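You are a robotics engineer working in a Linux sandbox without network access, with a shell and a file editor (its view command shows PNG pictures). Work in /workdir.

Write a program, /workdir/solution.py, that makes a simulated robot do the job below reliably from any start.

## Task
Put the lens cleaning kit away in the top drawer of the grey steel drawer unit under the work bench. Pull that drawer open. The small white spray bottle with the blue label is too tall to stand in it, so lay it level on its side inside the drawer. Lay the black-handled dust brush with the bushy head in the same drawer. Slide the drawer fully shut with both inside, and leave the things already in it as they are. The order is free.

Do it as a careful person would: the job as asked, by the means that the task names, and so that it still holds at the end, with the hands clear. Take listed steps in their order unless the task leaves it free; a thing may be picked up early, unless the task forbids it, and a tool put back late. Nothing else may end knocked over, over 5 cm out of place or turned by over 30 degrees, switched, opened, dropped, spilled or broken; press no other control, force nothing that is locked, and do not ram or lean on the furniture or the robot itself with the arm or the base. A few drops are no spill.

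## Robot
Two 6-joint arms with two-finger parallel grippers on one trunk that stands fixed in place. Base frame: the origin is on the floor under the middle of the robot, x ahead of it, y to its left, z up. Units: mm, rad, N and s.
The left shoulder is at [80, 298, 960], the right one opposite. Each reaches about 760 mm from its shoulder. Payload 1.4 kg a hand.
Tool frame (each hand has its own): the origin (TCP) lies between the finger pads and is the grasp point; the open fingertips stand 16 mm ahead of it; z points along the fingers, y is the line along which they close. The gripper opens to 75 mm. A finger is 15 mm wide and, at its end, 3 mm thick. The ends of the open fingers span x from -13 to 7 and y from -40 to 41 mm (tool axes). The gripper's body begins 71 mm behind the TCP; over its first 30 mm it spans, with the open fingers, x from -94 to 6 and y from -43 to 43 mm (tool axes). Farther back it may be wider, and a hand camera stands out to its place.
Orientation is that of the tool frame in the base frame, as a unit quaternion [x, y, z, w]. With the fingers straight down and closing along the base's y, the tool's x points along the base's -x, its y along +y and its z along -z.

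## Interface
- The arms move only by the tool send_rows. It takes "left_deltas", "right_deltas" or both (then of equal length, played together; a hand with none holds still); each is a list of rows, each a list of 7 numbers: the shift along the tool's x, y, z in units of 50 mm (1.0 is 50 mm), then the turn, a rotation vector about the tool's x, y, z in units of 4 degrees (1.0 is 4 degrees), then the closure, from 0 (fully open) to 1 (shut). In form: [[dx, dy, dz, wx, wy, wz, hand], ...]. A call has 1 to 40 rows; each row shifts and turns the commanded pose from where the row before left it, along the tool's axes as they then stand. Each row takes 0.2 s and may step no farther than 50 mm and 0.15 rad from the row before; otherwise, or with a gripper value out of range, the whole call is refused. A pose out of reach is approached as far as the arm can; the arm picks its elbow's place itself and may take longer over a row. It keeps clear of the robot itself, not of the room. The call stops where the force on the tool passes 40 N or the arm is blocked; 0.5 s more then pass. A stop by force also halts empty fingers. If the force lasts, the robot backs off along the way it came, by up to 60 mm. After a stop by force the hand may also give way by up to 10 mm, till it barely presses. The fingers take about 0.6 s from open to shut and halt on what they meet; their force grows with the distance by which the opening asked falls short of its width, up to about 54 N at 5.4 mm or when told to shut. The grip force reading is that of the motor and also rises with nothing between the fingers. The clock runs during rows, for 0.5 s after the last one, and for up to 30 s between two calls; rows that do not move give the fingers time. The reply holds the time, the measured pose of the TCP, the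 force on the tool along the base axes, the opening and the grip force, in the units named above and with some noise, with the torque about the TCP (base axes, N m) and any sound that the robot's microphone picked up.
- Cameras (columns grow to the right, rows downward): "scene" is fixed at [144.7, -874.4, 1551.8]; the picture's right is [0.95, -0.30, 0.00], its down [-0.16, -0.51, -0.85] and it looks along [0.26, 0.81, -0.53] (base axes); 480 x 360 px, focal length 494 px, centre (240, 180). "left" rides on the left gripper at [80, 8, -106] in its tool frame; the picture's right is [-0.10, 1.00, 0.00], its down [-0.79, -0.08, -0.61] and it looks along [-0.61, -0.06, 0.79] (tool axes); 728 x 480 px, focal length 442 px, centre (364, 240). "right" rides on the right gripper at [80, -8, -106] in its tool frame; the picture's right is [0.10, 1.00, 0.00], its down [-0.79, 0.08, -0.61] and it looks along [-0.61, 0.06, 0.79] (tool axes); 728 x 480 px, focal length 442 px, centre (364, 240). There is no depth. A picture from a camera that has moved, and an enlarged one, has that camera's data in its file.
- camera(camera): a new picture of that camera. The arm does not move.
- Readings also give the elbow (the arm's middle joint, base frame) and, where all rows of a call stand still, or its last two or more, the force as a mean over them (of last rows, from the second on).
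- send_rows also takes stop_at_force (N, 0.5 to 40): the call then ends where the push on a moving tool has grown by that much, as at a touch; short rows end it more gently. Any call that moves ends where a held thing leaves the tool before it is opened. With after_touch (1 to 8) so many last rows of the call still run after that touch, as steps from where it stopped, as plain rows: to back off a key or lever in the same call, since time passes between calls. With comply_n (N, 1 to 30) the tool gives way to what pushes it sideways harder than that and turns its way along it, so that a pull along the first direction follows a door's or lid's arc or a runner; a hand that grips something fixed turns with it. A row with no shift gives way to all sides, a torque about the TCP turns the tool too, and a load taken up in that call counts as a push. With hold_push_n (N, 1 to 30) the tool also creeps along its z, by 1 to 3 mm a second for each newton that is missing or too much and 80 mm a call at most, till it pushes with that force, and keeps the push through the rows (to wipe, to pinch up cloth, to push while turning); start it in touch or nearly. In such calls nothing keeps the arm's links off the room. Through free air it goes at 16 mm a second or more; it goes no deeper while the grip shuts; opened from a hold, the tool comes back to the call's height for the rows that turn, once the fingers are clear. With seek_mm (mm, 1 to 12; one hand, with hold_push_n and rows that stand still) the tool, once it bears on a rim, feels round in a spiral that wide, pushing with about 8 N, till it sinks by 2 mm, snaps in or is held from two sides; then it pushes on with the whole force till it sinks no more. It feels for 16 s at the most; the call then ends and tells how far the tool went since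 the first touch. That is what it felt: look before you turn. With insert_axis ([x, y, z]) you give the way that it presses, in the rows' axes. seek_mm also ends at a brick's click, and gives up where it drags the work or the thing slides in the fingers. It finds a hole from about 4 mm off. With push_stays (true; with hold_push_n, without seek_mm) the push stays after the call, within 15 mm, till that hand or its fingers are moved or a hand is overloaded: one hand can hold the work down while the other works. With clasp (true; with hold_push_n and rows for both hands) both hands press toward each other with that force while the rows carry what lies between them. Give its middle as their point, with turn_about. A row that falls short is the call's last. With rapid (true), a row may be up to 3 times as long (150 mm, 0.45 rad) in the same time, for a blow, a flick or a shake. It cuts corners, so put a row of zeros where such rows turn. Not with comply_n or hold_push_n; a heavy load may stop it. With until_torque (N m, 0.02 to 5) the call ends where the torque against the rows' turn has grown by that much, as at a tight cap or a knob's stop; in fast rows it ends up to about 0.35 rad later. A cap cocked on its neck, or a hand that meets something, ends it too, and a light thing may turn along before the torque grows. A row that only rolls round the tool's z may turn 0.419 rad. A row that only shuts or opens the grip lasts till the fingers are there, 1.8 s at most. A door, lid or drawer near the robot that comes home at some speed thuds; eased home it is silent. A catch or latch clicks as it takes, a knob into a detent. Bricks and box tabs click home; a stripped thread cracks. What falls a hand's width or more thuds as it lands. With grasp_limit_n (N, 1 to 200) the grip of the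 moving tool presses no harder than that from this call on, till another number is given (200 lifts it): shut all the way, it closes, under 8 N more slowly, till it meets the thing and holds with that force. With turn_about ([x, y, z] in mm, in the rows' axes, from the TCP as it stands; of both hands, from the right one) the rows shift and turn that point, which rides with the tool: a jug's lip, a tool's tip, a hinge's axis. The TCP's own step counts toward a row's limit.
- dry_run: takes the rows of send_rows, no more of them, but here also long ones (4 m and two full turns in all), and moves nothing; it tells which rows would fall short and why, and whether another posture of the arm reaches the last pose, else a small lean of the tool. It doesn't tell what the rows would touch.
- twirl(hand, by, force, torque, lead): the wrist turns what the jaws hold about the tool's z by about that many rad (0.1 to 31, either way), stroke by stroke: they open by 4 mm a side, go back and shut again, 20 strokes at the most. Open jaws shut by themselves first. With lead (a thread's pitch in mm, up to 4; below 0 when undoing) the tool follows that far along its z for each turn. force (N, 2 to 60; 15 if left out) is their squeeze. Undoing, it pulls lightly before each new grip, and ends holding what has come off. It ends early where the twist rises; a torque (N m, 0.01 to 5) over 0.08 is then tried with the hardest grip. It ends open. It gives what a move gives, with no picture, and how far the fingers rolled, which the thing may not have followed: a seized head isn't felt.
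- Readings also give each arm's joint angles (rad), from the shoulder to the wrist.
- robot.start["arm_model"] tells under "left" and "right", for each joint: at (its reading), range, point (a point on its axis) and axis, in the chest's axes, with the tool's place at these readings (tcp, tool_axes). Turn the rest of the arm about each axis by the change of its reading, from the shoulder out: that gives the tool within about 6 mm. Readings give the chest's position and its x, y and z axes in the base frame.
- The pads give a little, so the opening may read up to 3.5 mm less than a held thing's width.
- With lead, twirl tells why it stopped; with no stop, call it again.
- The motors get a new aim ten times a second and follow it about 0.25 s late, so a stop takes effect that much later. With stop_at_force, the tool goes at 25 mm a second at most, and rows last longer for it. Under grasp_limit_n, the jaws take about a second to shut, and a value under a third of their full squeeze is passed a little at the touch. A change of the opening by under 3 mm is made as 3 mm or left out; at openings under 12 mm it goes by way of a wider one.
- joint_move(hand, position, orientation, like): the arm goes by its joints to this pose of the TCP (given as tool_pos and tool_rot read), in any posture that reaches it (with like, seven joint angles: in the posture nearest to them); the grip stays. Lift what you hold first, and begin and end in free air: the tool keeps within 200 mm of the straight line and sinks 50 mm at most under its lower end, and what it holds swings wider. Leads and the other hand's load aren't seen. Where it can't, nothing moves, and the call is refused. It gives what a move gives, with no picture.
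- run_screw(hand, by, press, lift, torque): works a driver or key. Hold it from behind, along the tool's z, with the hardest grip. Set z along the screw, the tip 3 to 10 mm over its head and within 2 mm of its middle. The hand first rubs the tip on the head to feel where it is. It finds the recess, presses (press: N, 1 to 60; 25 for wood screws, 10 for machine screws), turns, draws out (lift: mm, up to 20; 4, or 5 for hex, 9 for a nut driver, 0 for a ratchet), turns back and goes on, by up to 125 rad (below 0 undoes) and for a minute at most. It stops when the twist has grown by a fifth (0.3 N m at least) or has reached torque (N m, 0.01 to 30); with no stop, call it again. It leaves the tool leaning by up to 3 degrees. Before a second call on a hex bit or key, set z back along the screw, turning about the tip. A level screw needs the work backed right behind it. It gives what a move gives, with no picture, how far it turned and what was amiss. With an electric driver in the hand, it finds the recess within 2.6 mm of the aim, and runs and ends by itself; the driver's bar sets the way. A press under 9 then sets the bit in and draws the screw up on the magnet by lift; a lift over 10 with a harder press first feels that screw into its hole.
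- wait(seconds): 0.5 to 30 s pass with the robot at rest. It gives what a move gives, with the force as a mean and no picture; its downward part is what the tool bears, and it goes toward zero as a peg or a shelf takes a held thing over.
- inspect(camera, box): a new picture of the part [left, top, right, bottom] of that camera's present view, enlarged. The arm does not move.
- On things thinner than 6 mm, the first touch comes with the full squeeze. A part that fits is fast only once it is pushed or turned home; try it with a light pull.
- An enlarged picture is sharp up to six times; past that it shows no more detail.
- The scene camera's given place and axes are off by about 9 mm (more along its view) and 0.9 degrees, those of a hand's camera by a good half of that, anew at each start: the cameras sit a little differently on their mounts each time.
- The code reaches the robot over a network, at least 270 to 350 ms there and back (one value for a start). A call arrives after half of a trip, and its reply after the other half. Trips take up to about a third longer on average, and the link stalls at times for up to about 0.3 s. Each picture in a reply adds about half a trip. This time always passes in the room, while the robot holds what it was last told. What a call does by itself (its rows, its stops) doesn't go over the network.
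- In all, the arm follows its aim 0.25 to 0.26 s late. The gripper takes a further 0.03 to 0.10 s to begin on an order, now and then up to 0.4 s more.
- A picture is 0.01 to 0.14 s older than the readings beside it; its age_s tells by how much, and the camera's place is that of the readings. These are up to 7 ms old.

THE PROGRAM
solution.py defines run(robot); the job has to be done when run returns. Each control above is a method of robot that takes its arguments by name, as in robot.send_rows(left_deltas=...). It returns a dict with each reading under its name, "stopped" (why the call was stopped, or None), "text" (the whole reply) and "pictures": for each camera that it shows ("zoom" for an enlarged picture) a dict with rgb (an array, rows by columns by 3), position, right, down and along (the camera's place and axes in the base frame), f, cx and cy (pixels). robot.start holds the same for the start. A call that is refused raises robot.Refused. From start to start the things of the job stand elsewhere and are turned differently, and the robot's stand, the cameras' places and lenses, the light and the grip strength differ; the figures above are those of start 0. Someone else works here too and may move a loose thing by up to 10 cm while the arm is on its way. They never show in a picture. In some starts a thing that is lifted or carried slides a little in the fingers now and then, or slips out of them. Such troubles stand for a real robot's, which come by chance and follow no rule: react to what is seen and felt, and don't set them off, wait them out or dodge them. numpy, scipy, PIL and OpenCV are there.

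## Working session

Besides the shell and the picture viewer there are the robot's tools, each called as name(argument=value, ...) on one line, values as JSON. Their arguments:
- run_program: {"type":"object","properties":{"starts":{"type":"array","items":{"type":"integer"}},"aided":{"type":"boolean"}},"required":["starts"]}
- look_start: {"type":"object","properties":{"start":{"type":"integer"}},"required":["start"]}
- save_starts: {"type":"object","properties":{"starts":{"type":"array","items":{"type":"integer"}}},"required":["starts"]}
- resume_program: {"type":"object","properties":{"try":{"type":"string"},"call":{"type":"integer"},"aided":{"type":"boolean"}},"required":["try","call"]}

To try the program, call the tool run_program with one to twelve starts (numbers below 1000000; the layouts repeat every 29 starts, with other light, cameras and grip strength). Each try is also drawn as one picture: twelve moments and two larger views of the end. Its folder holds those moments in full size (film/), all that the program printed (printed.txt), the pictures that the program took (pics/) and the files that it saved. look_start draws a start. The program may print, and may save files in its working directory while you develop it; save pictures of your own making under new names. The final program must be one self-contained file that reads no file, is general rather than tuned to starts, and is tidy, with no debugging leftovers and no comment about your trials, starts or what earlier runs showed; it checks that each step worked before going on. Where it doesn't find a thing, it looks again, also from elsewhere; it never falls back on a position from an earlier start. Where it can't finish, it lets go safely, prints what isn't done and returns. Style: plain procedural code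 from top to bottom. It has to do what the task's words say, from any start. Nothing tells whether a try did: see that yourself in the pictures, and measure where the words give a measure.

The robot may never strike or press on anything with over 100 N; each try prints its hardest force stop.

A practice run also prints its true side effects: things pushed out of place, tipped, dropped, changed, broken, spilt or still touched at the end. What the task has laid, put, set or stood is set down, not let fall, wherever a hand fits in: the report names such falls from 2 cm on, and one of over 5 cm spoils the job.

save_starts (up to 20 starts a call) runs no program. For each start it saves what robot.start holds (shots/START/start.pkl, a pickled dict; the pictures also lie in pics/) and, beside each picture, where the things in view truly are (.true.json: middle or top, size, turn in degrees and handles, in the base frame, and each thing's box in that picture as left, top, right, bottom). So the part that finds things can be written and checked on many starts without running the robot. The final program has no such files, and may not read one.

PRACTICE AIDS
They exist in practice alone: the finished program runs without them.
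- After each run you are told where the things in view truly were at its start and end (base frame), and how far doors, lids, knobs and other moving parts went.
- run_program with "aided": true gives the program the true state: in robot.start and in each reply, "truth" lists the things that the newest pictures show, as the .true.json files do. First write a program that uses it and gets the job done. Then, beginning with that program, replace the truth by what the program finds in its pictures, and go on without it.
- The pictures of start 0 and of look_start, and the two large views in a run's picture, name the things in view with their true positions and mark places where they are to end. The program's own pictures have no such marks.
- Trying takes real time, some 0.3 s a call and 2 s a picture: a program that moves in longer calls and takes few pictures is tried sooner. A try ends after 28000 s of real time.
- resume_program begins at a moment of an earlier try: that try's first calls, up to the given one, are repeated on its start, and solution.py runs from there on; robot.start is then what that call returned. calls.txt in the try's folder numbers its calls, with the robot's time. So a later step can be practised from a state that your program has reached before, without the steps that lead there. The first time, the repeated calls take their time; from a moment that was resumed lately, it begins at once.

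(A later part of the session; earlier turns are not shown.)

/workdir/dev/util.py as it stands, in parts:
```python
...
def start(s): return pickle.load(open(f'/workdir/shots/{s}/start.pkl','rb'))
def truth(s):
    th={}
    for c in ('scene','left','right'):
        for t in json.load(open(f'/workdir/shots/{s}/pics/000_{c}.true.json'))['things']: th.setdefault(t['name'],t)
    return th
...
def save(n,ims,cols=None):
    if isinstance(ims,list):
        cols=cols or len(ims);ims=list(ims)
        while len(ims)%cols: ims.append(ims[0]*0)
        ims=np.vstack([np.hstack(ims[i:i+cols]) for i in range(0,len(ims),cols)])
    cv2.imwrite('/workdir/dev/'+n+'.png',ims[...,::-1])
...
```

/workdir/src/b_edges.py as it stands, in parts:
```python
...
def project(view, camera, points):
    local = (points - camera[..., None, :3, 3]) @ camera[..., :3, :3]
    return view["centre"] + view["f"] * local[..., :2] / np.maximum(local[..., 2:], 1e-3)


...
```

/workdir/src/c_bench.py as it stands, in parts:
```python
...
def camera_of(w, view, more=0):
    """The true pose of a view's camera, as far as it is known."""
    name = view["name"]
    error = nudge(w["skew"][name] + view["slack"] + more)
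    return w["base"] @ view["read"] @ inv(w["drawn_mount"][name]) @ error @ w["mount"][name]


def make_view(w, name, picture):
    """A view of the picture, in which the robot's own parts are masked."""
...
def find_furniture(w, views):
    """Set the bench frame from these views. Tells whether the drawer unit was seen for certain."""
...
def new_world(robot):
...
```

```bash
cd /workdir; cat src/b_edges.py; cat src/c_bench.py
```

```text
# ---------------------------------------------------------------- pictures and edges

DARK_LINE, BRIGHT_SIDE, GREY_SIDE, WOOD_SIDE = range(4)
FINGER_SHADOW = np.array([(222, 160), (280, 160), (280, 385), (448, 385), (448, 160), (506, 160),
                          (728, 335), (728, 480), (0, 480), (0, 335)])
FINGER_INNER = [(-9.5, 37.5, 10.1), (-27.8, 37.5, -16.1), (-37.5, 37.5, -31.5)]
FINGER_OUTER = [(7.4, 40.1, 10), (7.4, 42.7, -7), (7.4, 48.7, -25.3), (7.4, 56.2, -42.3)]


def read_picture(name, picture):
    """A view: the picture, its camera as read, and its log brightness and warmth."""
    camera = np.eye(4)
    axes = np.stack([picture["right"], picture["down"], picture["along"]], 1)
    camera[:3, :3], camera[:3, 3] = Rotation.from_matrix(axes).as_matrix(), picture["position"]
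    colour = np.log(cv2.GaussianBlur(picture["rgb"].astype(np.float32), (0, 0), 0.8) + 8)
    free = np.ones(colour.shape[:2], np.uint8)
    if name in HANDS:
        cv2.fillPoly(free, [FINGER_SHADOW], 0)
    return {"name": name, "read": camera, "f": picture["f"], "centre": np.array([picture["cx"], picture["cy"]]) - 0.5,
            "colour": colour, "light": colour.mean(2), "free": free, "slack": np.zeros(6),
            "warmth": cv2.GaussianBlur(colour[..., 0] - colour[..., 2], (0, 0), 0.7)}


def project(view, camera, points):
    local = (points - camera[..., None, :3, 3]) @ camera[..., :3, :3]
    return view["centre"] + view["f"] * local[..., :2] / np.maximum(local[..., 2:], 1e-3)


def sample(image, pixels):
    """The image's values at the nearest pixels, and zero outside it."""
    x, y = np.moveaxis(np.rint(np.clip(pixels, -1, 9999)).astype(int), -1, 0)
    inside = (x >= 0) & (y >= 0) & (x < image.shape[1]) & (y < image.shape[0])
    values = image[y * inside, x * inside]
    values[~inside] = 0
    return values


def edge(start, end, count, inward, kind):
    """Rows of point, direction, inward direction and kind along a straight edge."""
    direction = np.subtract(end, start) / norm(np.subtract(end, start))
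    return [np.r_[point, direction, inward, kind] for point in np.linspace(start, end, count)]


def label_edges(x, z):
    right, left = LABEL_SPAN
    rows = edge((x, right, z - 6), (x, right, z + 6), 3, (0, 1, 0), BRIGHT_SIDE)
    rows += edge((x, left, z - 6), (x, left, z + 6), 3, (0, -1, 0), BRIGHT_SIDE)
    for side in (-1, 1):
        rows += edge((x, right + 7, z + 12 * side), (x, left - 7, z + 12 * side), 4, (0, 0, -side), BRIGHT_SIDE)
    return rows


def furniture_edges():
    """The bench's edge, and the outline, gaps and labels of the shut drawers."""
    rows = edge((BENCH_EDGE, -340, BENCH_UNDER), (BENCH_EDGE, 500, BENCH_UNDER), 36, (0, 0, 1), WOOD_SIDE)
    for side in (-1, 1):
        rows += edge((FRONT, side * HALF_WIDTH, 100), (FRONT, side * HALF_WIDTH, 620), 14, (0, -side, 0), GREY_SIDE)
        for z in GAP_HEIGHTS:
            rows += edge((FRONT, side * 105, z), (FRONT, side * 225, z), 7, (0, 0, 1), DARK_LINE)
    for z in LABEL_HEIGHTS:
        rows += label_edges(FRONT, z)
    return np.array(rows)


def finger_edges():
    """The outline of the open fingers, in the tool's frame."""
    rows = []
    for side in (-1, 1):
        for outline, inward in ((FINGER_INNER, side), (FINGER_OUTER, -side)):
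            points = np.multiply(outline, (1, side, 1))
            for start, end in zip(points, points[1:]):
                rows += edge(start, end, 7, (0, inward, 0), GREY_SIDE)[:-1]
    return np.array(rows)


def in_sight(view, camera, points):
    """Which points of the furniture are in the picture, and hidden by neither robot nor bench."""
    eye = camera[..., None, :3, 3]
    share = (BENCH_EDGE - eye[..., 0]) / (points[..., 0] - eye[..., 0] + 1e-6)
    at_edge = eye[..., 2] + share * (points[..., 2] - eye[..., 2])
    hidden = (points[..., 0] > BENCH_EDGE) & ((share < 0) | (at_edge > BENCH_UNDER - 5))
    return (sample(view["free"], project(view, camera, points)) > 0) & ~hidden


def edge_profiles(view, camera, edges, reach):
    """For each edge point: its pixel, its normal, and how like that edge the picture is along the normal."""
    points = edges[:, :3]
    pixels = project(view, camera, points)
    along = project(view, camera, points + edges[:, 3:6]) - pixels
    along /= norm(along, axis=1, keepdims=True) + 1e-9
    normal = along[:, ::-1] * (-1, 1)
    normal *= np.sign(((project(view, camera, points + edges[:, 6:9]) - pixels) * normal).sum(1, keepdims=True))
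    steps = np.arange(-reach - 3, reach + 3.1, 0.5)
    patch = (pixels[:, None, None] + steps[:, None, None] * normal[:, None, None]
             + np.arange(-2, 3)[:, None] * along[:, None, None])
    light, warmth = (map_coordinates(view[key], [patch[..., 1], patch[..., 0]], order=1, mode="nearest").mean(2)
                     for key in ("light", "warmth"))
    brighter, warmer = light[:, 8:-4] - light[:, 4:-8], warmth[:, 8:-4] - warmth[:, 4:-8]
    darker = np.minimum(light[:, :-12], light[:, 12:]) - light[:, 6:-6]
    likeness = np.stack([4 * darker, 2 * brighter, 1.5 * abs(brighter) - 4 * warmer, brighter + 2 * warmer])
    return pixels, normal, likeness[edges[:, 9].astype(int), np.arange(len(edges))]


def edge_peaks(pixels, normal, likeness):
    """Where on its normal each edge is likest, and whether it shows there at all."""
    rows, best = np.arange(len(likeness)), np.clip(likeness.argmax(1), 1, likeness.shape[1] - 2)
    before, peak, after = (likeness[rows, best + k] for k in (-1, 0, 1))
    between = np.clip((before - after) / (2 * np.minimum(before - 2 * peak + after, -1e-6)), -1, 1)
    offset = (best + between - likeness.shape[1] // 2) / 2
    return pixels + offset[:, None] * normal, peak > 0.2


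def search_edges(view, camera_at, edges, profiles, spread, rng, start=0):
    """The correction, within about that spread of zero, that lays the edges best on their profiles."""
    pixels, normal, likeness = profiles
    centre = start + np.zeros(len(spread))
    slopes = np.array([((project(view, camera_at(centre + step), edges[:, :3]) - pixels) * normal).sum(1)
                       for step in np.diag(spread) / 20]) * 20
    likeness = np.pad(np.clip(likeness, 0, 0.8), ((0, 0), (1, 1))).astype(np.float32)
    reach = (likeness.shape[1] - 1) / 4
    origin = centre / spread
    tries = origin + rng.normal(size=(6000, len(spread))) * min(1.0, reach / 1.5 / norm(slopes, axis=0).mean())
    for blur in np.geomspace(reach / 5, max(reach / 30, 0.6), 6):
        width = int(blur * 2) * 2 + 1
        smooth = cv2.GaussianBlur(cv2.dilate(likeness, np.ones((1, width), np.uint8)), (0, 0), blur, sigmaY=0.01)
        index = np.clip(np.rint(2 * ((tries - origin) @ slopes + reach)), 0, likeness.shape[1] - 1).astype(int)
        score = smooth[np.arange(len(edges)), index].sum(1) - 0.3 * (tries ** 2).sum(1)
        best = tries[np.argsort(-score)[:80]]
        scatter = rng.multivariate_normal(0 * origin, np.cov(best.T), 3000)
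        tries = np.concatenate([best, best[rng.integers(80, size=3000)] + 0.5 * scatter])
    return best[0] * spread


def robust(misses):
    return np.sign(misses) * np.sqrt(np.log1p(misses ** 2))


def fit_mount(views, mount, rng):
    """The true place of a hand camera on its gripper, from the open fingers in its views."""
    edges, spread = finger_edges(), np.array([0.006] * 3 + [3.5] * 3)
    change = np.zeros(6)
    for reach in (45, 12, 3):
        each = [edge_profiles(view, mount @ nudge(change), edges, reach) for view in views]
        profiles = each[0][0], each[0][1], np.mean([np.minimum(one[2], 1.5) for one in each], 0)
        if reach > 3:
            change = search_edges(views[0], lambda c: mount @ nudge(c), edges, profiles, spread, rng, change)
    seen, shows = edge_peaks(*profiles)

    def misses(c):
        return ((project(views[0], mount @ nudge(c), edges[:, :3]) - seen) * profiles[1]).sum(1)[shows]

    change = least_squares(lambda c: np.r_[robust(misses(c)), c / spread], change, x_scale=spread).x
    return mount @ nudge(change) if (abs(misses(change)) < 2).sum() > 0.6 * len(edges) else mount


# ---------------------------------------------------------------- finding the furniture

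HAND_SPREAD = np.array([2.5 * DEG] * 3 + [3.5] * 3)
POSTURE_SPREAD = np.array([0.6 * DEG] * 3 + [2.5] * 3)
SCENE_SPREAD = np.array([0.6 * DEG] * 3 + [5, 5, 9])


def camera_of(w, view, more=0):
    """The true pose of a view's camera, as far as it is known."""
    name = view["name"]
    error = nudge(w["skew"][name] + view["slack"] + more)
    return w["base"] @ view["read"] @ inv(w["drawn_mount"][name]) @ error @ w["mount"][name]


def make_view(w, name, picture):
    """A view of the picture, in which the robot's own parts are masked."""
    view = read_picture(name, picture)
    camera = camera_of(w, view)
    for hand in set(HANDS) - {name}:
        for centre, radius in zip(*arm_spheres(w, hand, joints_now(w, hand), 75)):
            depth = (centre - camera[:3, 3]) @ camera[:3, 2]
            if depth > 60:
                pixel = project(view, camera, centre[None])[0]
                cv2.circle(view["free"], pixel.astype(int).tolist(), int(view["f"] * (radius + 14) / depth), 0, -1)
    for spans in (((-100, 165), (-435, 435), (790, 885)), ((-80, 80), (-80, 80), (0, 800))):
        points = apply(w["base"], np.stack(grid(*(np.linspace(*span, 9) for span in spans)), 1))
        points = points[(points - camera[:3, 3]) @ camera[:3, 2] > 60]
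        if len(points) > 2:
            cv2.fillConvexPoly(view["free"], cv2.convexHull(project(view, camera, points).astype(np.int32)), 0)
    return view


def bench_edge_guesses(w, views):
    """Headings and distances of the likeliest lines with bench wood behind them and none before."""
    headings, distances = np.arange(0, 360, 2) * DEG, np.arange(0, 800, 10)
    heading, away = grid(headings, distances)
    lines = w["base"] @ frame(yaw=heading) @ frame(away)
    y, offset = grid(np.arange(-900, 901, 60), (15, 40, 90))
    score = np.zeros(len(lines))
    for view in views:
        camera, rgb = camera_of(w, view), np.exp(cv2.GaussianBlur(view["colour"], (0, 0), 2))
        yellow = (rgb[..., 0] + rgb[..., 1]) / 2 - rgb[..., 2]
        low, high = np.percentile(yellow, (10, 92))
        wood = np.clip((yellow - low) / (high - low), 0.3, 1) * view["free"]
        on, off = (sample(wood, project(view, camera, apply(lines, np.c_[sign * offset, y, 0 * y + z])))
                   for sign, z in ((1, BENCH_TOP), (-1, BENCH_TOP - 20)))
        score += ((on - off) * (on * off > 0)).sum(1) * (1 if view["name"] == "scene" else 0.6)
    guesses = []
    for _ in range(3):
        best = score.argmax()
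        guesses.append(lines[best])
        score[(np.cos(heading - heading[best]) > np.cos(25 * DEG)) & (abs(away - away[best]) < 150)] = -np.inf
    return guesses


def unit_guesses(w, views, edge_line):
    """The likeliest places along that line for the unit's grey front, as poses of the bench frame."""
    along = np.arange(-1000, 1001, 20)
    places = edge_line @ frame(-BENCH_EDGE, along)
    y, z = grid(np.r_[-200:201:50, 270, 310, 350, -380], np.arange(150, 601, 50))
    points, sign = np.c_[0 * y + FRONT, y, z], np.where(abs(y) < HALF_WIDTH, 1, -1)
    score = np.zeros(len(places))
    for view in views:
        cameras = inv(places) @ camera_of(w, view)
        warmth = cv2.GaussianBlur(view["warmth"], (0, 0), 3)
        grey = np.clip((np.percentile(warmth, 12) + 0.13 - warmth) / 0.08, -1, 1) * (view["free"] > 0)
        score += (sample(grey, project(view, cameras, points)) * sign * in_sight(view, cameras, points)).sum(1)
    guesses = []
    for _ in range(3):
        best = score.argmax()
        guesses.append(places[best])
        score[abs(along - along[best]) < 130] = -np.inf
    return guesses


def lock_on(w, view, edges, spread, rng):
    """Find the edges in a view whose camera may be off by that spread. Tells how many show."""
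    change = np.zeros(6)
    for reach in (90, 30, 9, 3) if spread[0] > DEG else (30, 9, 3):
        camera = camera_of(w, view, change)
        visible = edges[in_sight(view, camera, edges[:, :3])]
        if len(visible) < 12:
            return 0
        profiles = edge_profiles(view, camera, visible, reach)
        if reach > 3:
            change = search_edges(view, lambda c: camera_of(w, view, c), visible, profiles, spread, rng, change)
    seen, shows = edge_peaks(*profiles)
    shows &= norm(seen - profiles[0], axis=1) < 1.8
    view["matches"] = visible[shows, :3], seen[shows], profiles[1][shows]
    drawers = visible[:, 9] != WOOD_SIDE
    return int((shows & drawers).sum()) if shows[drawers].sum() > 0.5 * drawers.sum() else 0


def adjust(w):
    """Fit the robot's stand and the cameras' errors to the edges matched in all kept views."""
    names, views, base = ("scene",) + HANDS, w["views"], w["base"]
    spreads = np.array([SCENE_SPREAD, HAND_SPREAD, HAND_SPREAD]
                       + [POSTURE_SPREAD * (1 if view["name"] in HANDS else 0.01) for view in views])

    def misses(values, soft):
        w["base"] = frame(values[0] * 10, values[1] * 10, yaw=values[2] * DEG) @ base
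        errors = values[3:].reshape(-1, 6) * spreads
        w["skew"] = dict(zip(names, errors))
        parts = [values[:3] / 10, values[3:]]
        for view, slack in zip(views, errors[3:]):
            view["slack"] = slack
            points, seen, normal = view["matches"]
            miss = ((project(view, camera_of(w, view), points) - seen) * normal).sum(1)
            parts.append(robust(miss) if soft else miss)
        return np.concatenate(parts)

    values = np.r_[0, 0, 0, (np.array([w["skew"][n] for n in names] + [v["slack"] for v in views]) / spreads).ravel()]
    for soft in (False, True):
        values = least_squares(misses, values, args=(soft,), max_nfev=12).x
    misses(values, True)


def find_furniture(w, views):
    """Set the bench frame from these views. Tells whether the drawer unit was seen for certain."""
    edges, found = furniture_edges(), []
    for edge_line in bench_edge_guesses(w, views):
        for place in unit_guesses(w, views, edge_line):
            trial = dict(w, base=inv(place) @ w["base"], views=[dict(view) for view in views])
            counts = [lock_on(trial, view, edges, np.array([2.5 * DEG] * 3 + [35] * 3), w["rng"]) for view in trial["views"]]
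            trial["views"] = [view for view, count in zip(trial["views"], counts) if count >= 28]
            if trial["views"]:
                adjust(trial)
                strain = sum(np.sum((trial["skew"][name] / (HAND_SPREAD if name in HANDS else SCENE_SPREAD)) ** 2)
                             + 0 for name in trial["skew"]) + sum(np.sum((v["slack"] / POSTURE_SPREAD) ** 2) for v in trial["views"])
                found.append((sum(count for count in counts if count >= 28) - strain, trial, counts, strain))
        if found and max(one[0] for one in found) > 70:
            break
    if not found:
        return False
    score, best, counts, strain = max(found, key=lambda one: one[0])
    w["dbg"] = [(round(f[0]), f[2]) for f in found]
    if score > 25:
        w.update(base=best["base"], skew=best["skew"], views=best["views"])
    return score > 25


def new_world(robot):
    w = {"robot": robot, "now": robot.start, "base": np.eye(4), "views": [], "rng": np.random.default_rng(0),
         "skew": {name: np.zeros(6) for name in ("scene",) + HANDS}, "gap": {hand: 75 for hand in HANDS},
         "drawn_mount": {"scene": np.eye(4)}, "mount": {"scene": np.eye(4)}, "opening": 0, "things": {}}
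    for hand in HANDS:
        view = read_picture(hand, robot.start["pictures"][hand])
        w["drawn_mount"][hand] = inv(tool_as_read(w, hand)) @ view["read"]
        w["mount"][hand] = fit_mount([view], w["drawn_mount"][hand], w["rng"])
    return w
```

```bash
cd /workdir; cat dev/util.py; cat dev/t11.py; cat dev/f1.py; cat solution.py
```

```text
import json,pickle,numpy as np,cv2,glob,os
from scipy.spatial.transform import Rotation as Ro
np.set_printoptions(precision=1,suppress=True,linewidth=200)
def start(s): return pickle.load(open(f'/workdir/shots/{s}/start.pkl','rb'))
def truth(s):
    th={}
    for c in ('scene','left','right'):
        for t in json.load(open(f'/workdir/shots/{s}/pics/000_{c}.true.json'))['things']: th.setdefault(t['name'],t)
    return th
def benchT(th):
    d=th['top drawer'];h=np.array(d['handles'][0]);ax=np.array(d['centre'])-h;ax[2]=0;ax/=np.linalg.norm(ax)
    T=np.eye(4);T[:3,0]=ax;T[:3,1]=[-ax[1],ax[0],0];T[:2,3]=(h+ax*d['now'])[:2];return T
def proj(p,X):
    X=np.atleast_2d(np.array(X,float))-p['position']
    z=X@p['along'];return np.stack([p['cx']+p['f']*(X@p['right'])/z,p['cy']+p['f']*(X@p['down'])/z],-1)
def ray(p,uv):
    return np.array(p['along'])+(uv[0]-p['cx'])/p['f']*np.array(p['right'])+(uv[1]-p['cy'])/p['f']*np.array(p['down'])
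def onz(p,uv,z):
    r=ray(p,uv);return p['position']+r*(z-p['position'][2])/r[2]
def boxedges(lo,hi):
    c=np.array([[x,y,z] for x in(lo[0],hi[0]) for y in (lo[1],hi[1]) for z in (lo[2],hi[2])],float)
    return [(c[i],c[j]) for i in range(8) for j in range(i) if bin(i^j).count('1')==1]
def draw(im,p,segs,k=1,T=np.eye(4),col=(0,255,0)):
    for a,b in segs:
        X=np.linspace(a,b,30)@T[:3,:3].T+T[:3,3];X=X[(X-p['position'])@p['along']>30]
        if len(X)>1: cv2.polylines(im,[np.clip((proj(p,X)*k-0.5)*16,-1e6,1e6).astype(np.int32)],False,col,1,cv2.LINE_AA,4)
def big(p,k,g=1): return cv2.resize((255*(p['rgb']/255.)**g).astype(np.uint8),None,fx=k,fy=k,interpolation=cv2.INTER_CUBIC)
def save(n,ims,cols=None):
    if isinstance(ims,list):
        cols=cols or len(ims);ims=list(ims)
        while len(ims)%cols: ims.append(ims[0]*0)
        ims=np.vstack([np.hstack(ims[i:i+cols]) for i in range(0,len(ims),cols)])
    cv2.imwrite('/workdir/dev/'+n+'.png',ims[...,::-1])
def loadpic(f):
    p={k:(np.array(v) if isinstance(v,list) else v) for k,v in json.load(open(f[:-4]+'.json')).items()};p['rgb']=cv2.imread(f)[...,::-1].copy();return p
def rect(p,T,o,a,b,na,nb,g=1):
    o,a,b=map(lambda x:np.array(x,float),(o,a,b))
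    X=o+np.arange(na)[None,:,None]*a+np.arange(nb)[:,None,None]*b
    uv=proj(p,X.reshape(-1,3)@T[:3,:3].T+T[:3,3]).reshape(nb,na,2).astype(np.float32)-0.5
    return cv2.remap(big(p,1,g),uv[...,0],uv[...,1],cv2.INTER_CUBIC)
import sys,time,types;from util import *
for f in('a_geometry','b_edges','c_bench'): exec(open(f'/workdir/src/{f}.py').read())
def one(s):
    t0=time.time();st=start(s);w=new_world(types.SimpleNamespace(start=st));vs=[make_view(w,n,p) for n,p in st['pictures'].items()]
    ok=find_furniture(w,vs);E=w['base']@benchT(truth(s))
    return f"{s} {ok} err {E[:2,3]} {np.degrees(np.arctan2(E[1,0],E[0,0])):.1f} {w.get('dbg')} {time.time()-t0:.1f}s"
if __name__=='__main__':
    from multiprocessing import Pool
    for x in Pool(2).map(one,eval(sys.argv[1])): print(x)
import sys,time;from util import *
exec(open('/workdir/src/a_geometry.py').read())
def world(s):
    return dict(base=inv(benchT(truth(s))),skew={h:np.eye(4) for h in HANDS},now=start(s))
if __name__=='__main__':
  w=world(0)
  for h in HANDS: q=joints_now(w,h);print(np.round(q,3).tolist(),abs(links(w,h,q)[3]-tool_pose(w,h)).max())
  ds=np.arange(0,341,20);taus=np.arange(-10,91,10);psis=np.arange(-50,51,10)
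  for s in range(29):
    w=world(s);t0=time.time();out=[]
    for h in HANDS:
        sg,v,psi,tau=grid([-1,1],[-35,0,35],psis*DEG,taus*DEG)
        S=np.stack([leeway(w,h,joints_for(w,h,frame(-d,v,595,pitch=np.pi/2-tau)@frame(yaw=psi,roll=sg*np.pi/2)@frame(pitch=np.pi/2)),furniture()+drawer_blocks(d),36) for d in ds]).reshape(len(ds),2,3,len(psis),len(taus))
        from scipy.ndimage import maximum_filter
        res=[]
        for size in((1,1,1,3),(1,1,3,3)):
            b=S[0];B=[b.max()]
            for k in range(1,len(ds)): b=np.minimum(maximum_filter(b,size,mode='nearest'),S[k]);B.append(b.max())
            res.append(ds[np.array(B)>8].max() if B[0]>8 else -1)
        out.append(f'{h} best0 {B[0]:4.0f} maxd {res} anyd {ds[S.max((1,2,3,4))>8].max() if (S>8).any() else -1}')
    print(s,out,round(time.time()-t0,1))
import numpy as np, cv2, pickle
from scipy.spatial.transform import Rotation as Ro
np.set_printoptions(precision=1,suppress=True,linewidth=200)
BASE={'left':np.array([60.,300,960]),'right':np.array([60.,-300,960])}
def rot(ax,a): return Ro.from_euler(ax,a).as_matrix()
R0=np.array([[0,0,1.],[0,1,0],[-1,0,0]])
def fk(h,q):
    A=rot('z',q[0]);B=A@rot('y',q[1]);C=B@rot('y',q[2]-np.pi/2);D=C@rot('y',q[3])
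    R=D@rot('z',q[4])@rot('x',q[5])@R0
    W=BASE[h]+A@[20,0,0]+B@[0,0,264]+C@[245,0,60]+D@[74,0,0]
    return R,W+R@[44,0,166.3]
def ik(h,R,p):
    W=p-R@[44,0,166.3]-BASE[h];a1=np.arctan2(W[1],W[0]);M=rot('z',-a1)@R
    a5=np.arcsin(M[1,2]);ph=np.arctan2(-M[2,2],M[0,2])
    r=np.hypot(W[0],W[1])-74*np.cos(ph)-20;z=W[2]+74*np.sin(ph)
    L1,L2=264,252.24;c=(r*r+z*z-L1**2-L2**2)/(2*L1*L2)
    if abs(c)>1: return None
    b=np.arccos(c);a3=b+0.2402;a2=np.pi/2+np.arctan2(-z,r)-np.arctan2(L2*np.sin(b),L1+L2*np.cos(b))
    a4=ph-(a2+a3-np.pi/2);y=rot('z',-a5)@rot('y',-ph)@M[:,1]
    return np.array([a1,a2,a3,a4,a5,np.arctan2(y[2],y[1])])
LO=np.array([-2.58,-1.53,0.035,-1.53,-1.53,-2.05]);HI=np.array([2.58,2.05,3.05,1.53,1.53,2.05])
def okq(q): return q is not None and (q>LO).all() and (q<HI).all()
def joints(r,h):
    j=r[h+'_joint angles'];s=-1 if h=='left' else 1
    return np.array([s*j[0],j[1],j[3],j[4],-s*(j[5]-np.pi/2),s*j[6]])
def pose(r,h): return Ro.from_quat(r[h+'_tool_rot']).as_matrix(),np.array(r[h+'_tool_pos'])
def orient(head,tilt,roll):
    "deg; tilt 0 = down, 90 = level along heading"
    return rot('z',np.radians(head))@rot('y',np.radians(90-tilt))@rot('x',np.radians(roll))@R0
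CMD={};GR={};LOG=[]
def init(robot):
    for h in BASE: CMD[h]=pose(robot.start,h);GR[h]=0.
def send(robot,h,poses,grip=None,**kw):
    if grip is not None: GR[h]=grip
    rows=[];R,p=CMD[h]
    for R2,p2 in poses:
        rows.append([*(R.T@(p2-p)/50),*(Ro.from_matrix(R.T@R2).as_rotvec()/np.radians(4)),GR[h]]);R,p=R2,p2
    for i in range(0,len(rows),40):
        r=robot.send_rows(**{h+'_deltas':[[float(x) for x in w] for w in rows[i:i+40]]},**kw)
        if r['stopped']: print('STOP',r['stopped']);CMD[h]=pose(r,h);return r
    CMD[h]=(R,p);return r
def line(h,R2,p2,step=30):
    R,p=CMD[h];w=Ro.from_matrix(R.T@R2).as_rotvec();n=int(max(np.linalg.norm(p2-p)/step,np.linalg.norm(w)/0.1))+1
    return [(R@Ro.from_rotvec(w*t).as_matrix(),p+(p2-p)*t) for t in np.linspace(0,1,n+1)[1:]]
def jline(h,R2,p2):
    a=ik(h,*CMD[h]);b=ik(h,R2,p2);assert okq(b),b
    n=int(np.abs(b-a).max()/0.05)+1
    return [fk(h,a+(b-a)*t) for t in np.linspace(0,1,n+1)[1:]]
def report(r,h,tag=''):
    R,p=pose(r,h);Rc,pc=CMD[h]
    print(tag,'t',r['time_s'],'cmd',pc,'err',p-pc,'rot',np.degrees(Ro.from_matrix(R@Rc.T).as_rotvec()),'F',r[h+'_wrist_force'],'w',r[h+'_grip_width'],r[h+'_gripper_force'],'q',np.round(joints(r,h),2).tolist())
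def bench(th):
    d=[t for t in th if t['name']=='top drawer'][0];h=np.array(d['handles'][0]);ax=np.array(d['centre'])-h;ax[2]=0;ax/=np.linalg.norm(ax)
    T=np.eye(4);T[:3,0]=ax;T[:3,1]=[-ax[1],ax[0],0];T[:2,3]=(h+ax*d['now'])[:2];return T,np.degrees(np.arctan2(ax[1],ax[0]))
def keep(tag,r):
    LOG.append((tag,r));return r
def dump(): pickle.dump(LOG,open('log.pkl','wb'))
def run(robot):
    init(robot);rng=np.random.default_rng(1)
    h='left'
    send(robot,'right',jline('right',orient(-70,0,0),np.array([150,-600,1000.])))
    r=send(robot,h,jline(h,orient(0,10,0),np.array([400,300,900.])))
    out=[];q0=ik(h,*CMD[h])
    import time;t0=time.time()
    while len(out)<500:
        k=len(out)%3
        if k==0: p=rng.uniform([100,-150,520],[450,600,800])
        elif k==1: p=rng.uniform([-100,400,520],[400,800,900])
        else: p=rng.uniform([100,-100,750],[400,600,1100])
        q=ik(h,orient(rng.uniform(-100,140),rng.uniform(-30,80),rng.uniform(-120,120)),p)
        if not okq(q) or q[2]<0.6: continue
        ps=[fk(h,q0+(q-q0)*t) for t in np.linspace(0,1,41)[1:]]
        rows=[];R,p=CMD[h]
        for R2,p2 in ps:
            rows.append([float(x) for x in [*(R.T@(p2-p)/50),*(Ro.from_matrix(R.T@R2).as_rotvec()/np.radians(4)),0]]);R,p=R2,p2
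        try: t=robot.dry_run(left_deltas=rows)['text']
        except robot.Refused as e: t='REF '+str(e)
        out.append((q0,q,t))
    print(time.time()-t0)
    pickle.dump(out,open('probe.pkl','wb'))
```

```bash
cd /workdir/dev; OMP_NUM_THREADS=1 python3 t11.py 'range(29,69)'; ls ../runs ../runs/*
```

```text
29 True err [ -7.6 -17.2] -0.1 [(110, [0, 114, 0]), (201, [93, 114, 0])] 2.4s
30 True err [-0.4 -1.3] 0.1 [(229, [86, 45, 109]), (81, [87, 0, 0]), (215, [82, 38, 107])] 2.5s
31 True err [-2.9  3.1] -0.1 [(215, [107, 114, 21]), (219, [111, 114, 0]), (88, [103, 0, 0])] 2.7s
32 True err [10.9  6.9] 1.6 [(208, [58, 70, 119]), (171, [56, 0, 119])] 2.3s
33 True err [-2.9 -5. ] -0.5 [(151, [0, 49, 105]), (49, [0, 50, 0])] 2.3s
34 True err [-0.  4.] 0.1 [(225, [66, 74, 91]), (88, [0, 0, 91]), (60, [60, 0, 0])] 2.2s
35 True err [ 1.1 -4. ] -0.0 [(246, [57, 108, 90]), (233, [42, 108, 90])] 2.3s
36 True err [-3.3 -5.2] -0.1 [(241, [130, 119, 0]), (110, [73, 69, 0]), (127, [129, 0, 0])] 2.5s
37 True err [-3.6  2.5] 0.8 [(117, [0, 118, 0]), (144, [39, 118, 8])] 1.9s
38 True err [-3.4 -0.1] 0.1 [(216, [103, 116, 0]), (117, [0, 117, 0])] 2.4s
39 True err [-0.3  1.9] 0.2 [(179, [74, 107, 0]), (181, [76, 107, 0]), (71, [71, 0, 0])] 2.0s
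40 True err [-0.8 -2.2] -0.2 [(172, [50, 38, 89]), (89, [0, 15, 89])] 1.6s
41 True err [-3.3 -8.4] -0.5 [(255, [138, 0, 126]), (137, [138, 0, 0]), (255, [138, 0, 126])] 2.6s
42 True err [-1.3 -2.4] 0.2 [(170, [98, 0, 79]), (169, [97, 0, 79])] 2.0s
43 True err [1.3 3.4] -0.0 [(217, [104, 122, 0]), (144, [73, 121, 0]), (71, [74, 0, 27])] 2.0s
44 True err [21.  17.8] 3.2 [(209, [98, 77, 122]), (191, [97, 55, 122]), (127, [98, 68, 0])] 2.9s
45 True err [-5.4  0.8] 0.5 [(124, [97, 32, 0]), (29, [0, 31, 1]), (90, [91, 0, 0])] 2.3s
46 True err [ 0.8 -7.8] -0.4 [(192, [16, 95, 105]), (32, [24, 40, 0]), (191, [12, 95, 105])] 2.1s
47 True err [2.7 1.3] 0.5 [(231, [118, 12, 119]), (116, [118, 14, 0]), (207, [118, 0, 94])] 1.8s
48 True err [2.  1.8] 0.9 [(193, [62, 137, 0]), (136, [0, 137, 0]), (55, [56, 0, 0])] 1.6s
49 True err [-4.9 -9.9] 0.1 [(243, [134, 113, 0]), (242, [132, 114, 0])] 1.8s
50 True err [ 2.1 -2. ] -0.1 [(225, [130, 97, 0]), (126, [127, 0, 0]), (227, [131, 98, 0])] 2.5s
51 True err [ 1.1 -5.4] 0.2 [(113, [116, 0, 0]), (114, [117, 0, 0]), (113, [116, 14, 0])] 1.8s
52 True err [ 2.1 10.5] 0.4 [(140, [113, 0, 34]), (141, [114, 52, 0])] 1.5s
53 True err [ 2.4 -0.5] -0.4 [(109, [0, 109, 0]), (189, [86, 109, 0])] 1.5s
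54 True err [0.1 0.6] -0.1 [(208, [0, 112, 99]), (210, [0, 113, 100]), (28, [32, 0, 0])] 2.6s
55 True err [-2.5  0.1] 0.0 [(258, [81, 86, 100]), (183, [0, 87, 100])] 2.9s
56 False err [ 432. -258.] -85.1 None 2.5s
57 True err [-0.3  6.1] 0.1 [(205, [94, 0, 118]), (91, [94, 0, 0]), (89, [91, 0, 0])] 2.3s
58 True err [ -6.8 -13.5] -0.1 [(209, [100, 117, 0]), (192, [83, 116, 0])] 2.0s
59 True err [0.6 3.7] 0.5 [(309, [115, 94, 111]), (117, [118, 0, 0]), (218, [115, 0, 111])] 2.4s
60 True err [-3.3  0.2] 0.6 [(168, [65, 105, 0]), (169, [66, 105, 0]), (63, [63, 0, 0])] 2.1s
61 True err [ 1.1 -2.7] -0.3 [(182, [64, 0, 121]), (182, [64, 0, 121]), (62, [63, 0, 0])] 1.7s
62 True err [-4.3 -6.3] -0.3 [(166, [0, 60, 109]), (167, [0, 61, 109])] 1.6s
63 True err [-0.6 -2.4] -2.1 [(183, [0, 98, 90]), (223, [56, 99, 89])] 2.0s
64 True err [-0.4 -4.3] -0.1 [(241, [93, 61, 97]), (238, [90, 61, 97])] 2.9s
65 True err [ -4.  -10.4] -1.1 [(180, [61, 121, 0])] 2.1s
66 True err [0.2 0.8] -0.1 [(217, [99, 124, 0]), (64, [0, 65, 0])] 1.6s
67 True err [-1.5 -2.3] -0.5 [(197, [91, 108, 0]), (198, [91, 109, 0])] 1.8s
68 True err [12.2 11.5] 0.2 [(122, [125, 0, 0]), (51, [78, 0, 0]), (120, [123, 0, 0])] 1.7s
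../runs:
002_start1
004_start26
005_start4
006_start4

../runs/002_start1:
pics

../runs/004_start26:
calls.txt
film
film.png
log.pkl
pics
printed.txt
solution.py

../runs/005_start4:
calls.txt
film
film.png
pics
printed.txt
solution.py

../runs/006_start4:
calls.txt
film
film.png
pics
printed.txt
probe.pkl
solution.py
```

View /workdir/start0/pics/000_scene.png

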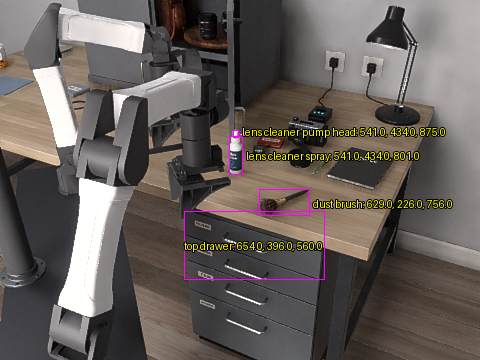

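```bash
cd /workdir/dev; python3 -c "
from util import *
ims=[]
for s in (56,27):
    st=start(s);ims+= [cv2.resize(st['pictures'][c]['rgb'],(640,440)) for c in ('scene','left','right')]
save('a',ims,3)"
```

```text
(no output)
```

View /workdir/dev/a.png

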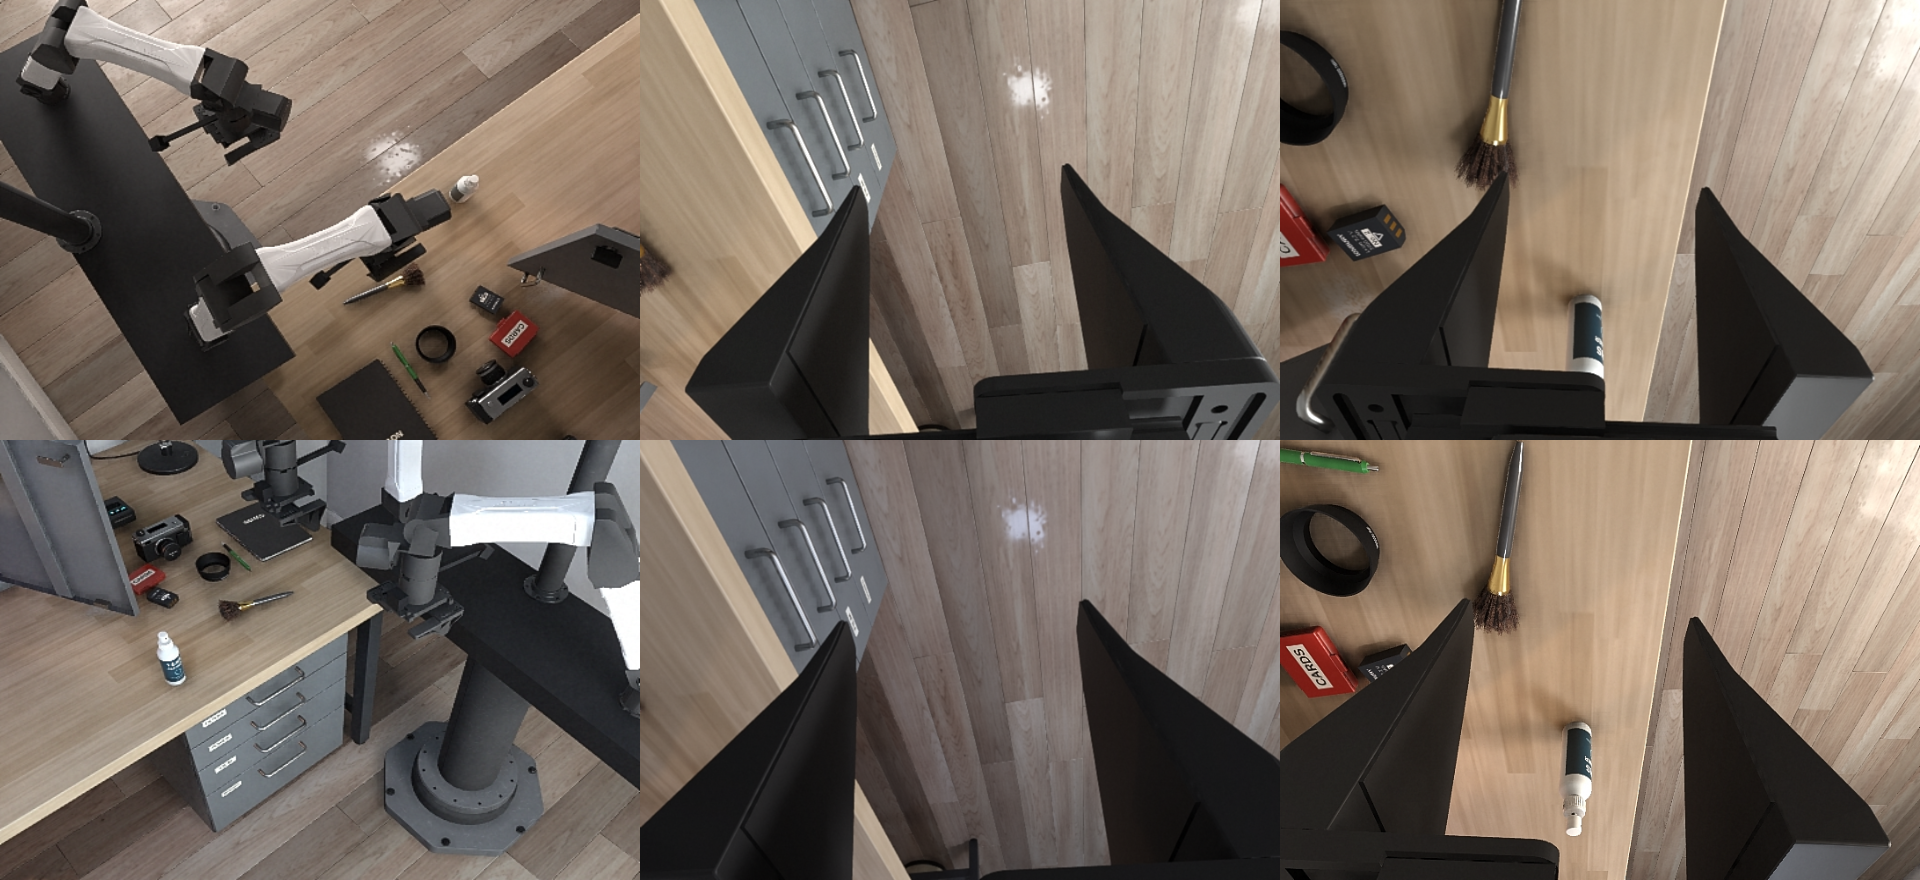

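```bash
cd /workdir/dev; cat > o1.py <<'E'
from util import *
th=truth(27);print(th['dust brush'],th['lens cleaner spray'],[ (k,v) for k,v in th.items() if 'pump' in k])
B=[];S=[]
for s in range(69):
    st=start(s)
    for c in('left','right'):
        for t in json.load(open(f'/workdir/shots/{s}/pics/000_{c}.true.json'))['things']:
            b=t.get('box')
            if t['name'] in('dust brush','lens cleaner spray') and b:
                x0,y0,x1,y1=b
                if x0>0 and x1<728 and y0>0 and (y1<190 or (y1<400 and x0>270 and x1<460)):
                    (B if t['name']=='dust brush' else S).append((s,c,b))
print(B,S)
ims=[]
for s,c,b in B[:8]+S[:8]:
    im=start(s)['pictures'][c]['rgb'];cx,cy=(b[0]+b[2])/2,(b[1]+b[3])/2
    ims.append(cv2.resize(cv2.getRectSubPix(im,(240,240),(cx,cy)),(420,420),interpolation=cv2.INTER_CUBIC))
save('a',ims,4)
E
python3 o1.py
```

```text
{'name': 'dust brush', 'centre': [384.0, -405.0, 756.0], 'size': [173.0, 31.0, 31.0], 'yaw': -9.0, 'tilt': 0, 'foot_top_z': [740.0, 771.0], 'box': [163, 124, 221, 149]} {'name': 'lens cleaner spray', 'centre': [638.0, -315.0, 801.0], 'size': [40.0, 40.0, 122.0], 'yaw': -172.0, 'tilt': 0, 'foot_top_z': [740.0, 862.0], 'box': [118, 162, 139, 201]} [('lens cleaner pump head', {'name': 'lens cleaner pump head', 'centre': [638.0, -315.0, 875.0], 'handles': [[638.0, -315.0, 883.0]], 'moves': 'slides', 'axis': [0.0, 0.0, -1.0], 'now': -0.0, 'shut_open': [0.0, 5.0], 'box': [118, 157, 126, 166]})]
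[(0, 'left', [297, 293, 386, 380]), (21, 'right', [384, 357, 458, 375]), (22, 'left', [373, 161, 430, 336]), (23, 'right', [297, 44, 392, 243]), (33, 'right', [306, 312, 329, 381]), (47, 'right', [275, 269, 392, 375]), (59, 'right', [272, 311, 438, 365])] [(2, 'left', [276, 256, 330, 390]), (7, 'left', [394, 256, 439, 359]), (17, 'left', [347, 266, 389, 383]), (21, 'left', [383, 189, 440, 314]), (24, 'left', [359, 170, 421, 311]), (33, 'left', [400, 337, 437, 373]), (36, 'left', [397, 253, 458, 388]), (40, 'left', [384, 384, 417, 397]), (46, 'left', [348, 255, 389, 366]), (51, 'left', [327, 114, 382, 226]), (54, 'left', [342, 287, 381, 392]), (63, 'left', [272, 283, 320, 398])]
```

View /workdir/dev/a.png

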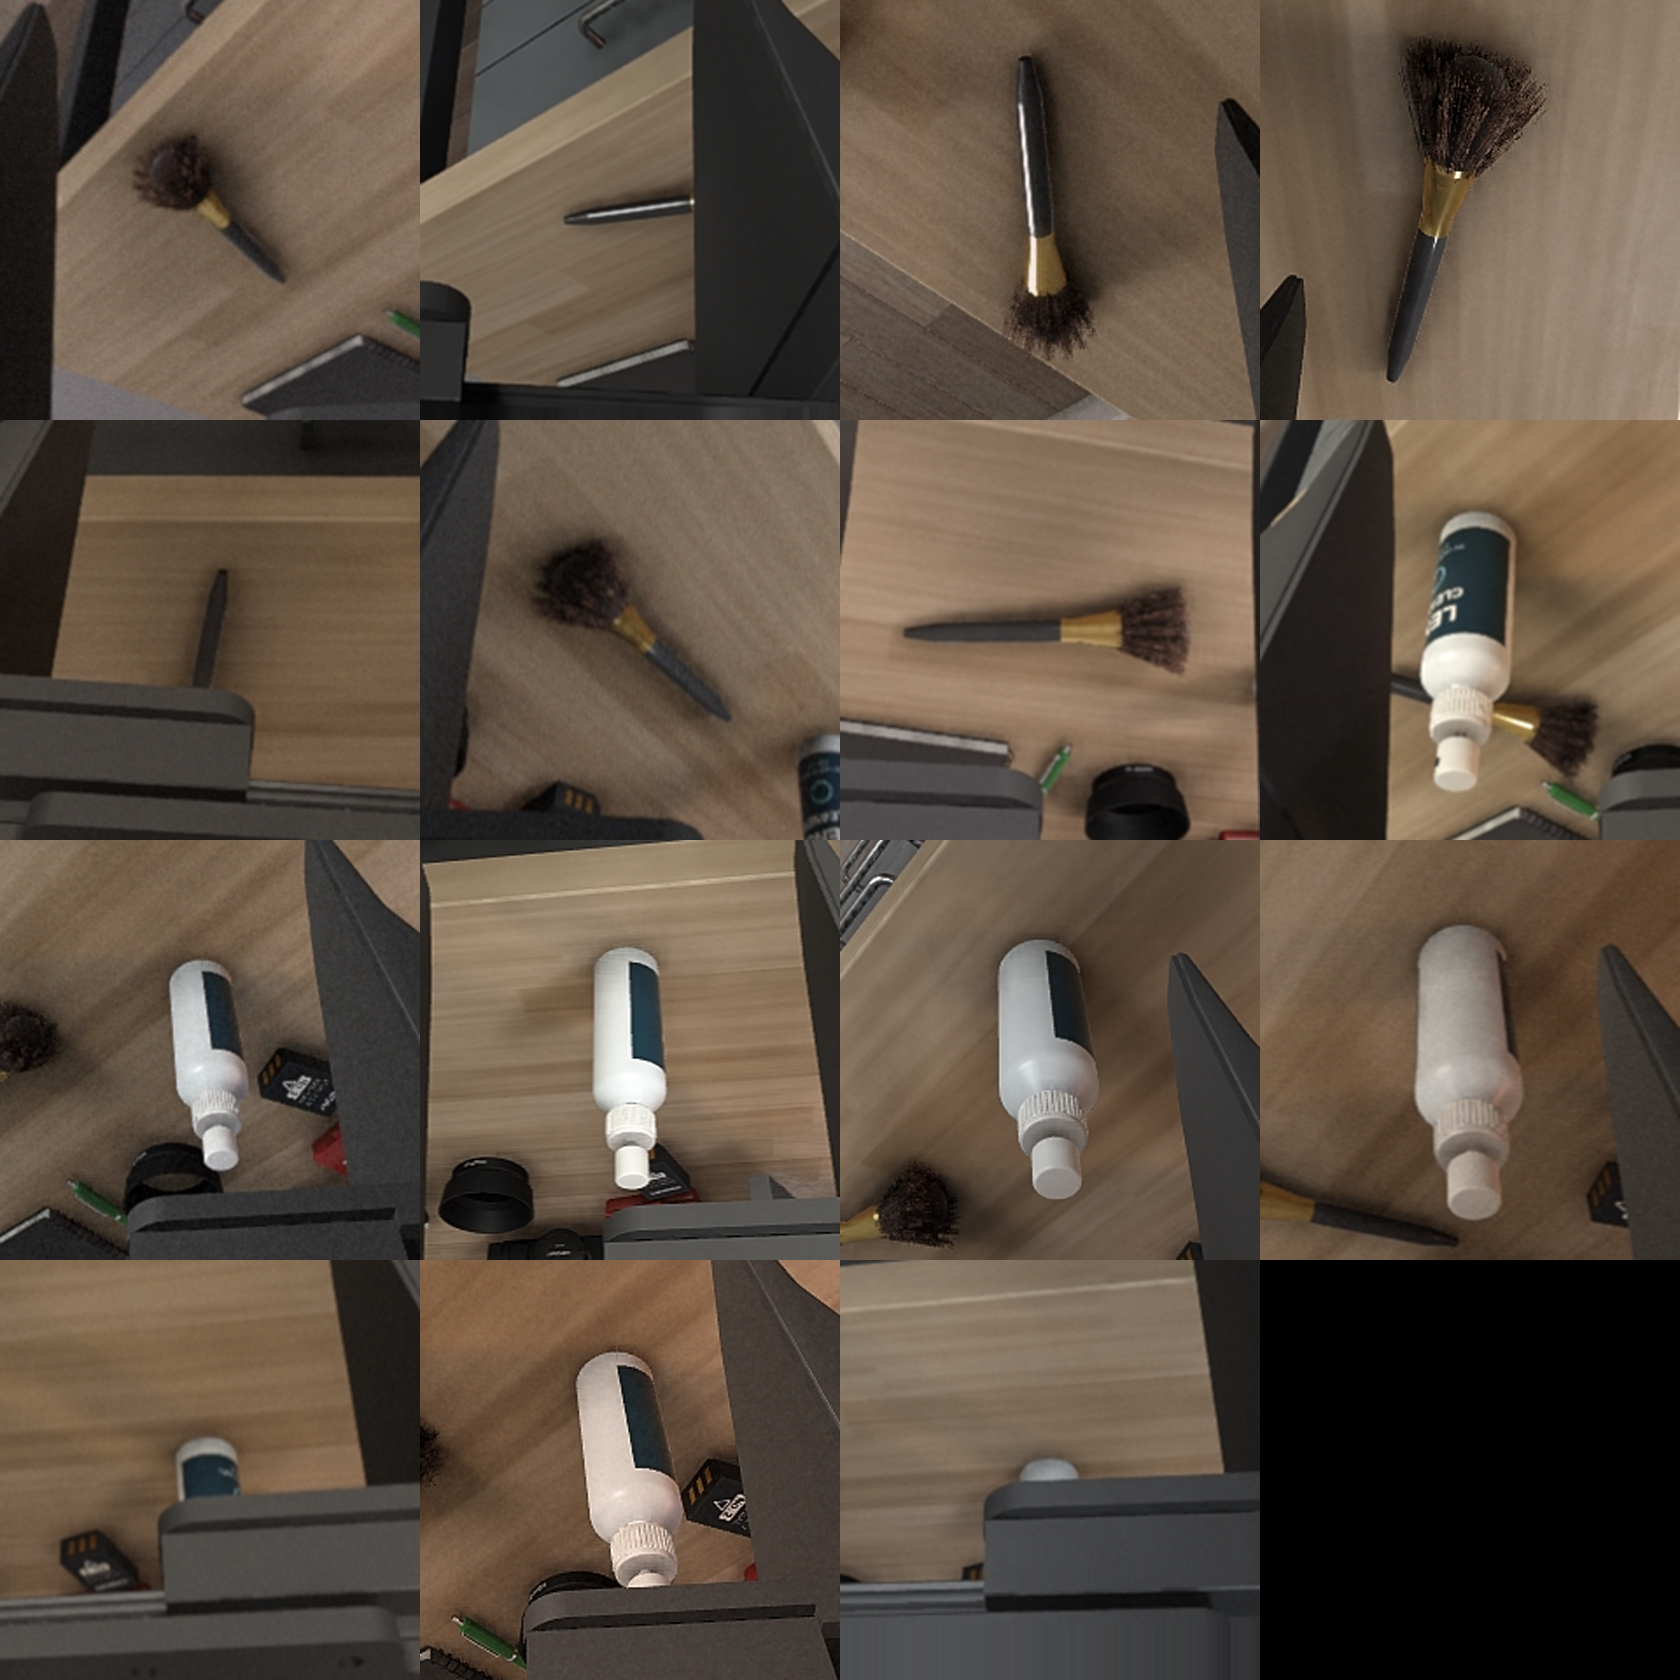

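```bash
cd /workdir/dev; cat > o2.py <<'E'
import sys,time,types;from util import *
for f in('a_geometry','b_edges','c_bench'): exec(open(f'/workdir/src/{f}.py').read())
ims=[]
for s,c,name in [(22,'left','dust brush'),(23,'right','dust brush'),(59,'right','dust brush'),(47,'right','dust brush'),(17,'left','lens cleaner spray'),(21,'left','lens cleaner spray'),(46,'left','lens cleaner spray'),(36,'left','lens cleaner spray')]:
    st=start(s);w=new_world(types.SimpleNamespace(start=st));vs=[make_view(w,n,p) for n,p in st['pictures'].items()]
    find_furniture(w,vs);v=[x for x in w['views']+vs if x['name']==c][0];cam=inv(w['base'])@camera_of(w,v)
    t=truth(s)[name];o=np.array(t['centre']);a=np.array([np.cos(t['yaw']*DEG),np.sin(t['yaw']*DEG),0]) if 'brush' in name else np.array([0,0,1.])
    n=np.cross(a,o-cam[:3,3]);n/=norm(n)
    X=o+(np.arange(-400,400)/4)[None,:,None]*a+(np.arange(-140,140)/4)[:,None,None]*n
    uv=project(v,cam,X.reshape(-1,3)).reshape(280,800,2).astype(np.float32)
    im=cv2.remap(big(st['pictures'][c],1,0.8),uv[...,0],uv[...,1],cv2.INTER_CUBIC)
    for k in range(0,800,40): im[:10+10*(k%200==0),k]=(255,0,0)
    for k in range(20,280,40): im[k,:14]=(255,0,0)
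    ims.append(im)
save('a',ims,2)
E
python3 o2.py
```

```text
(no output)
```

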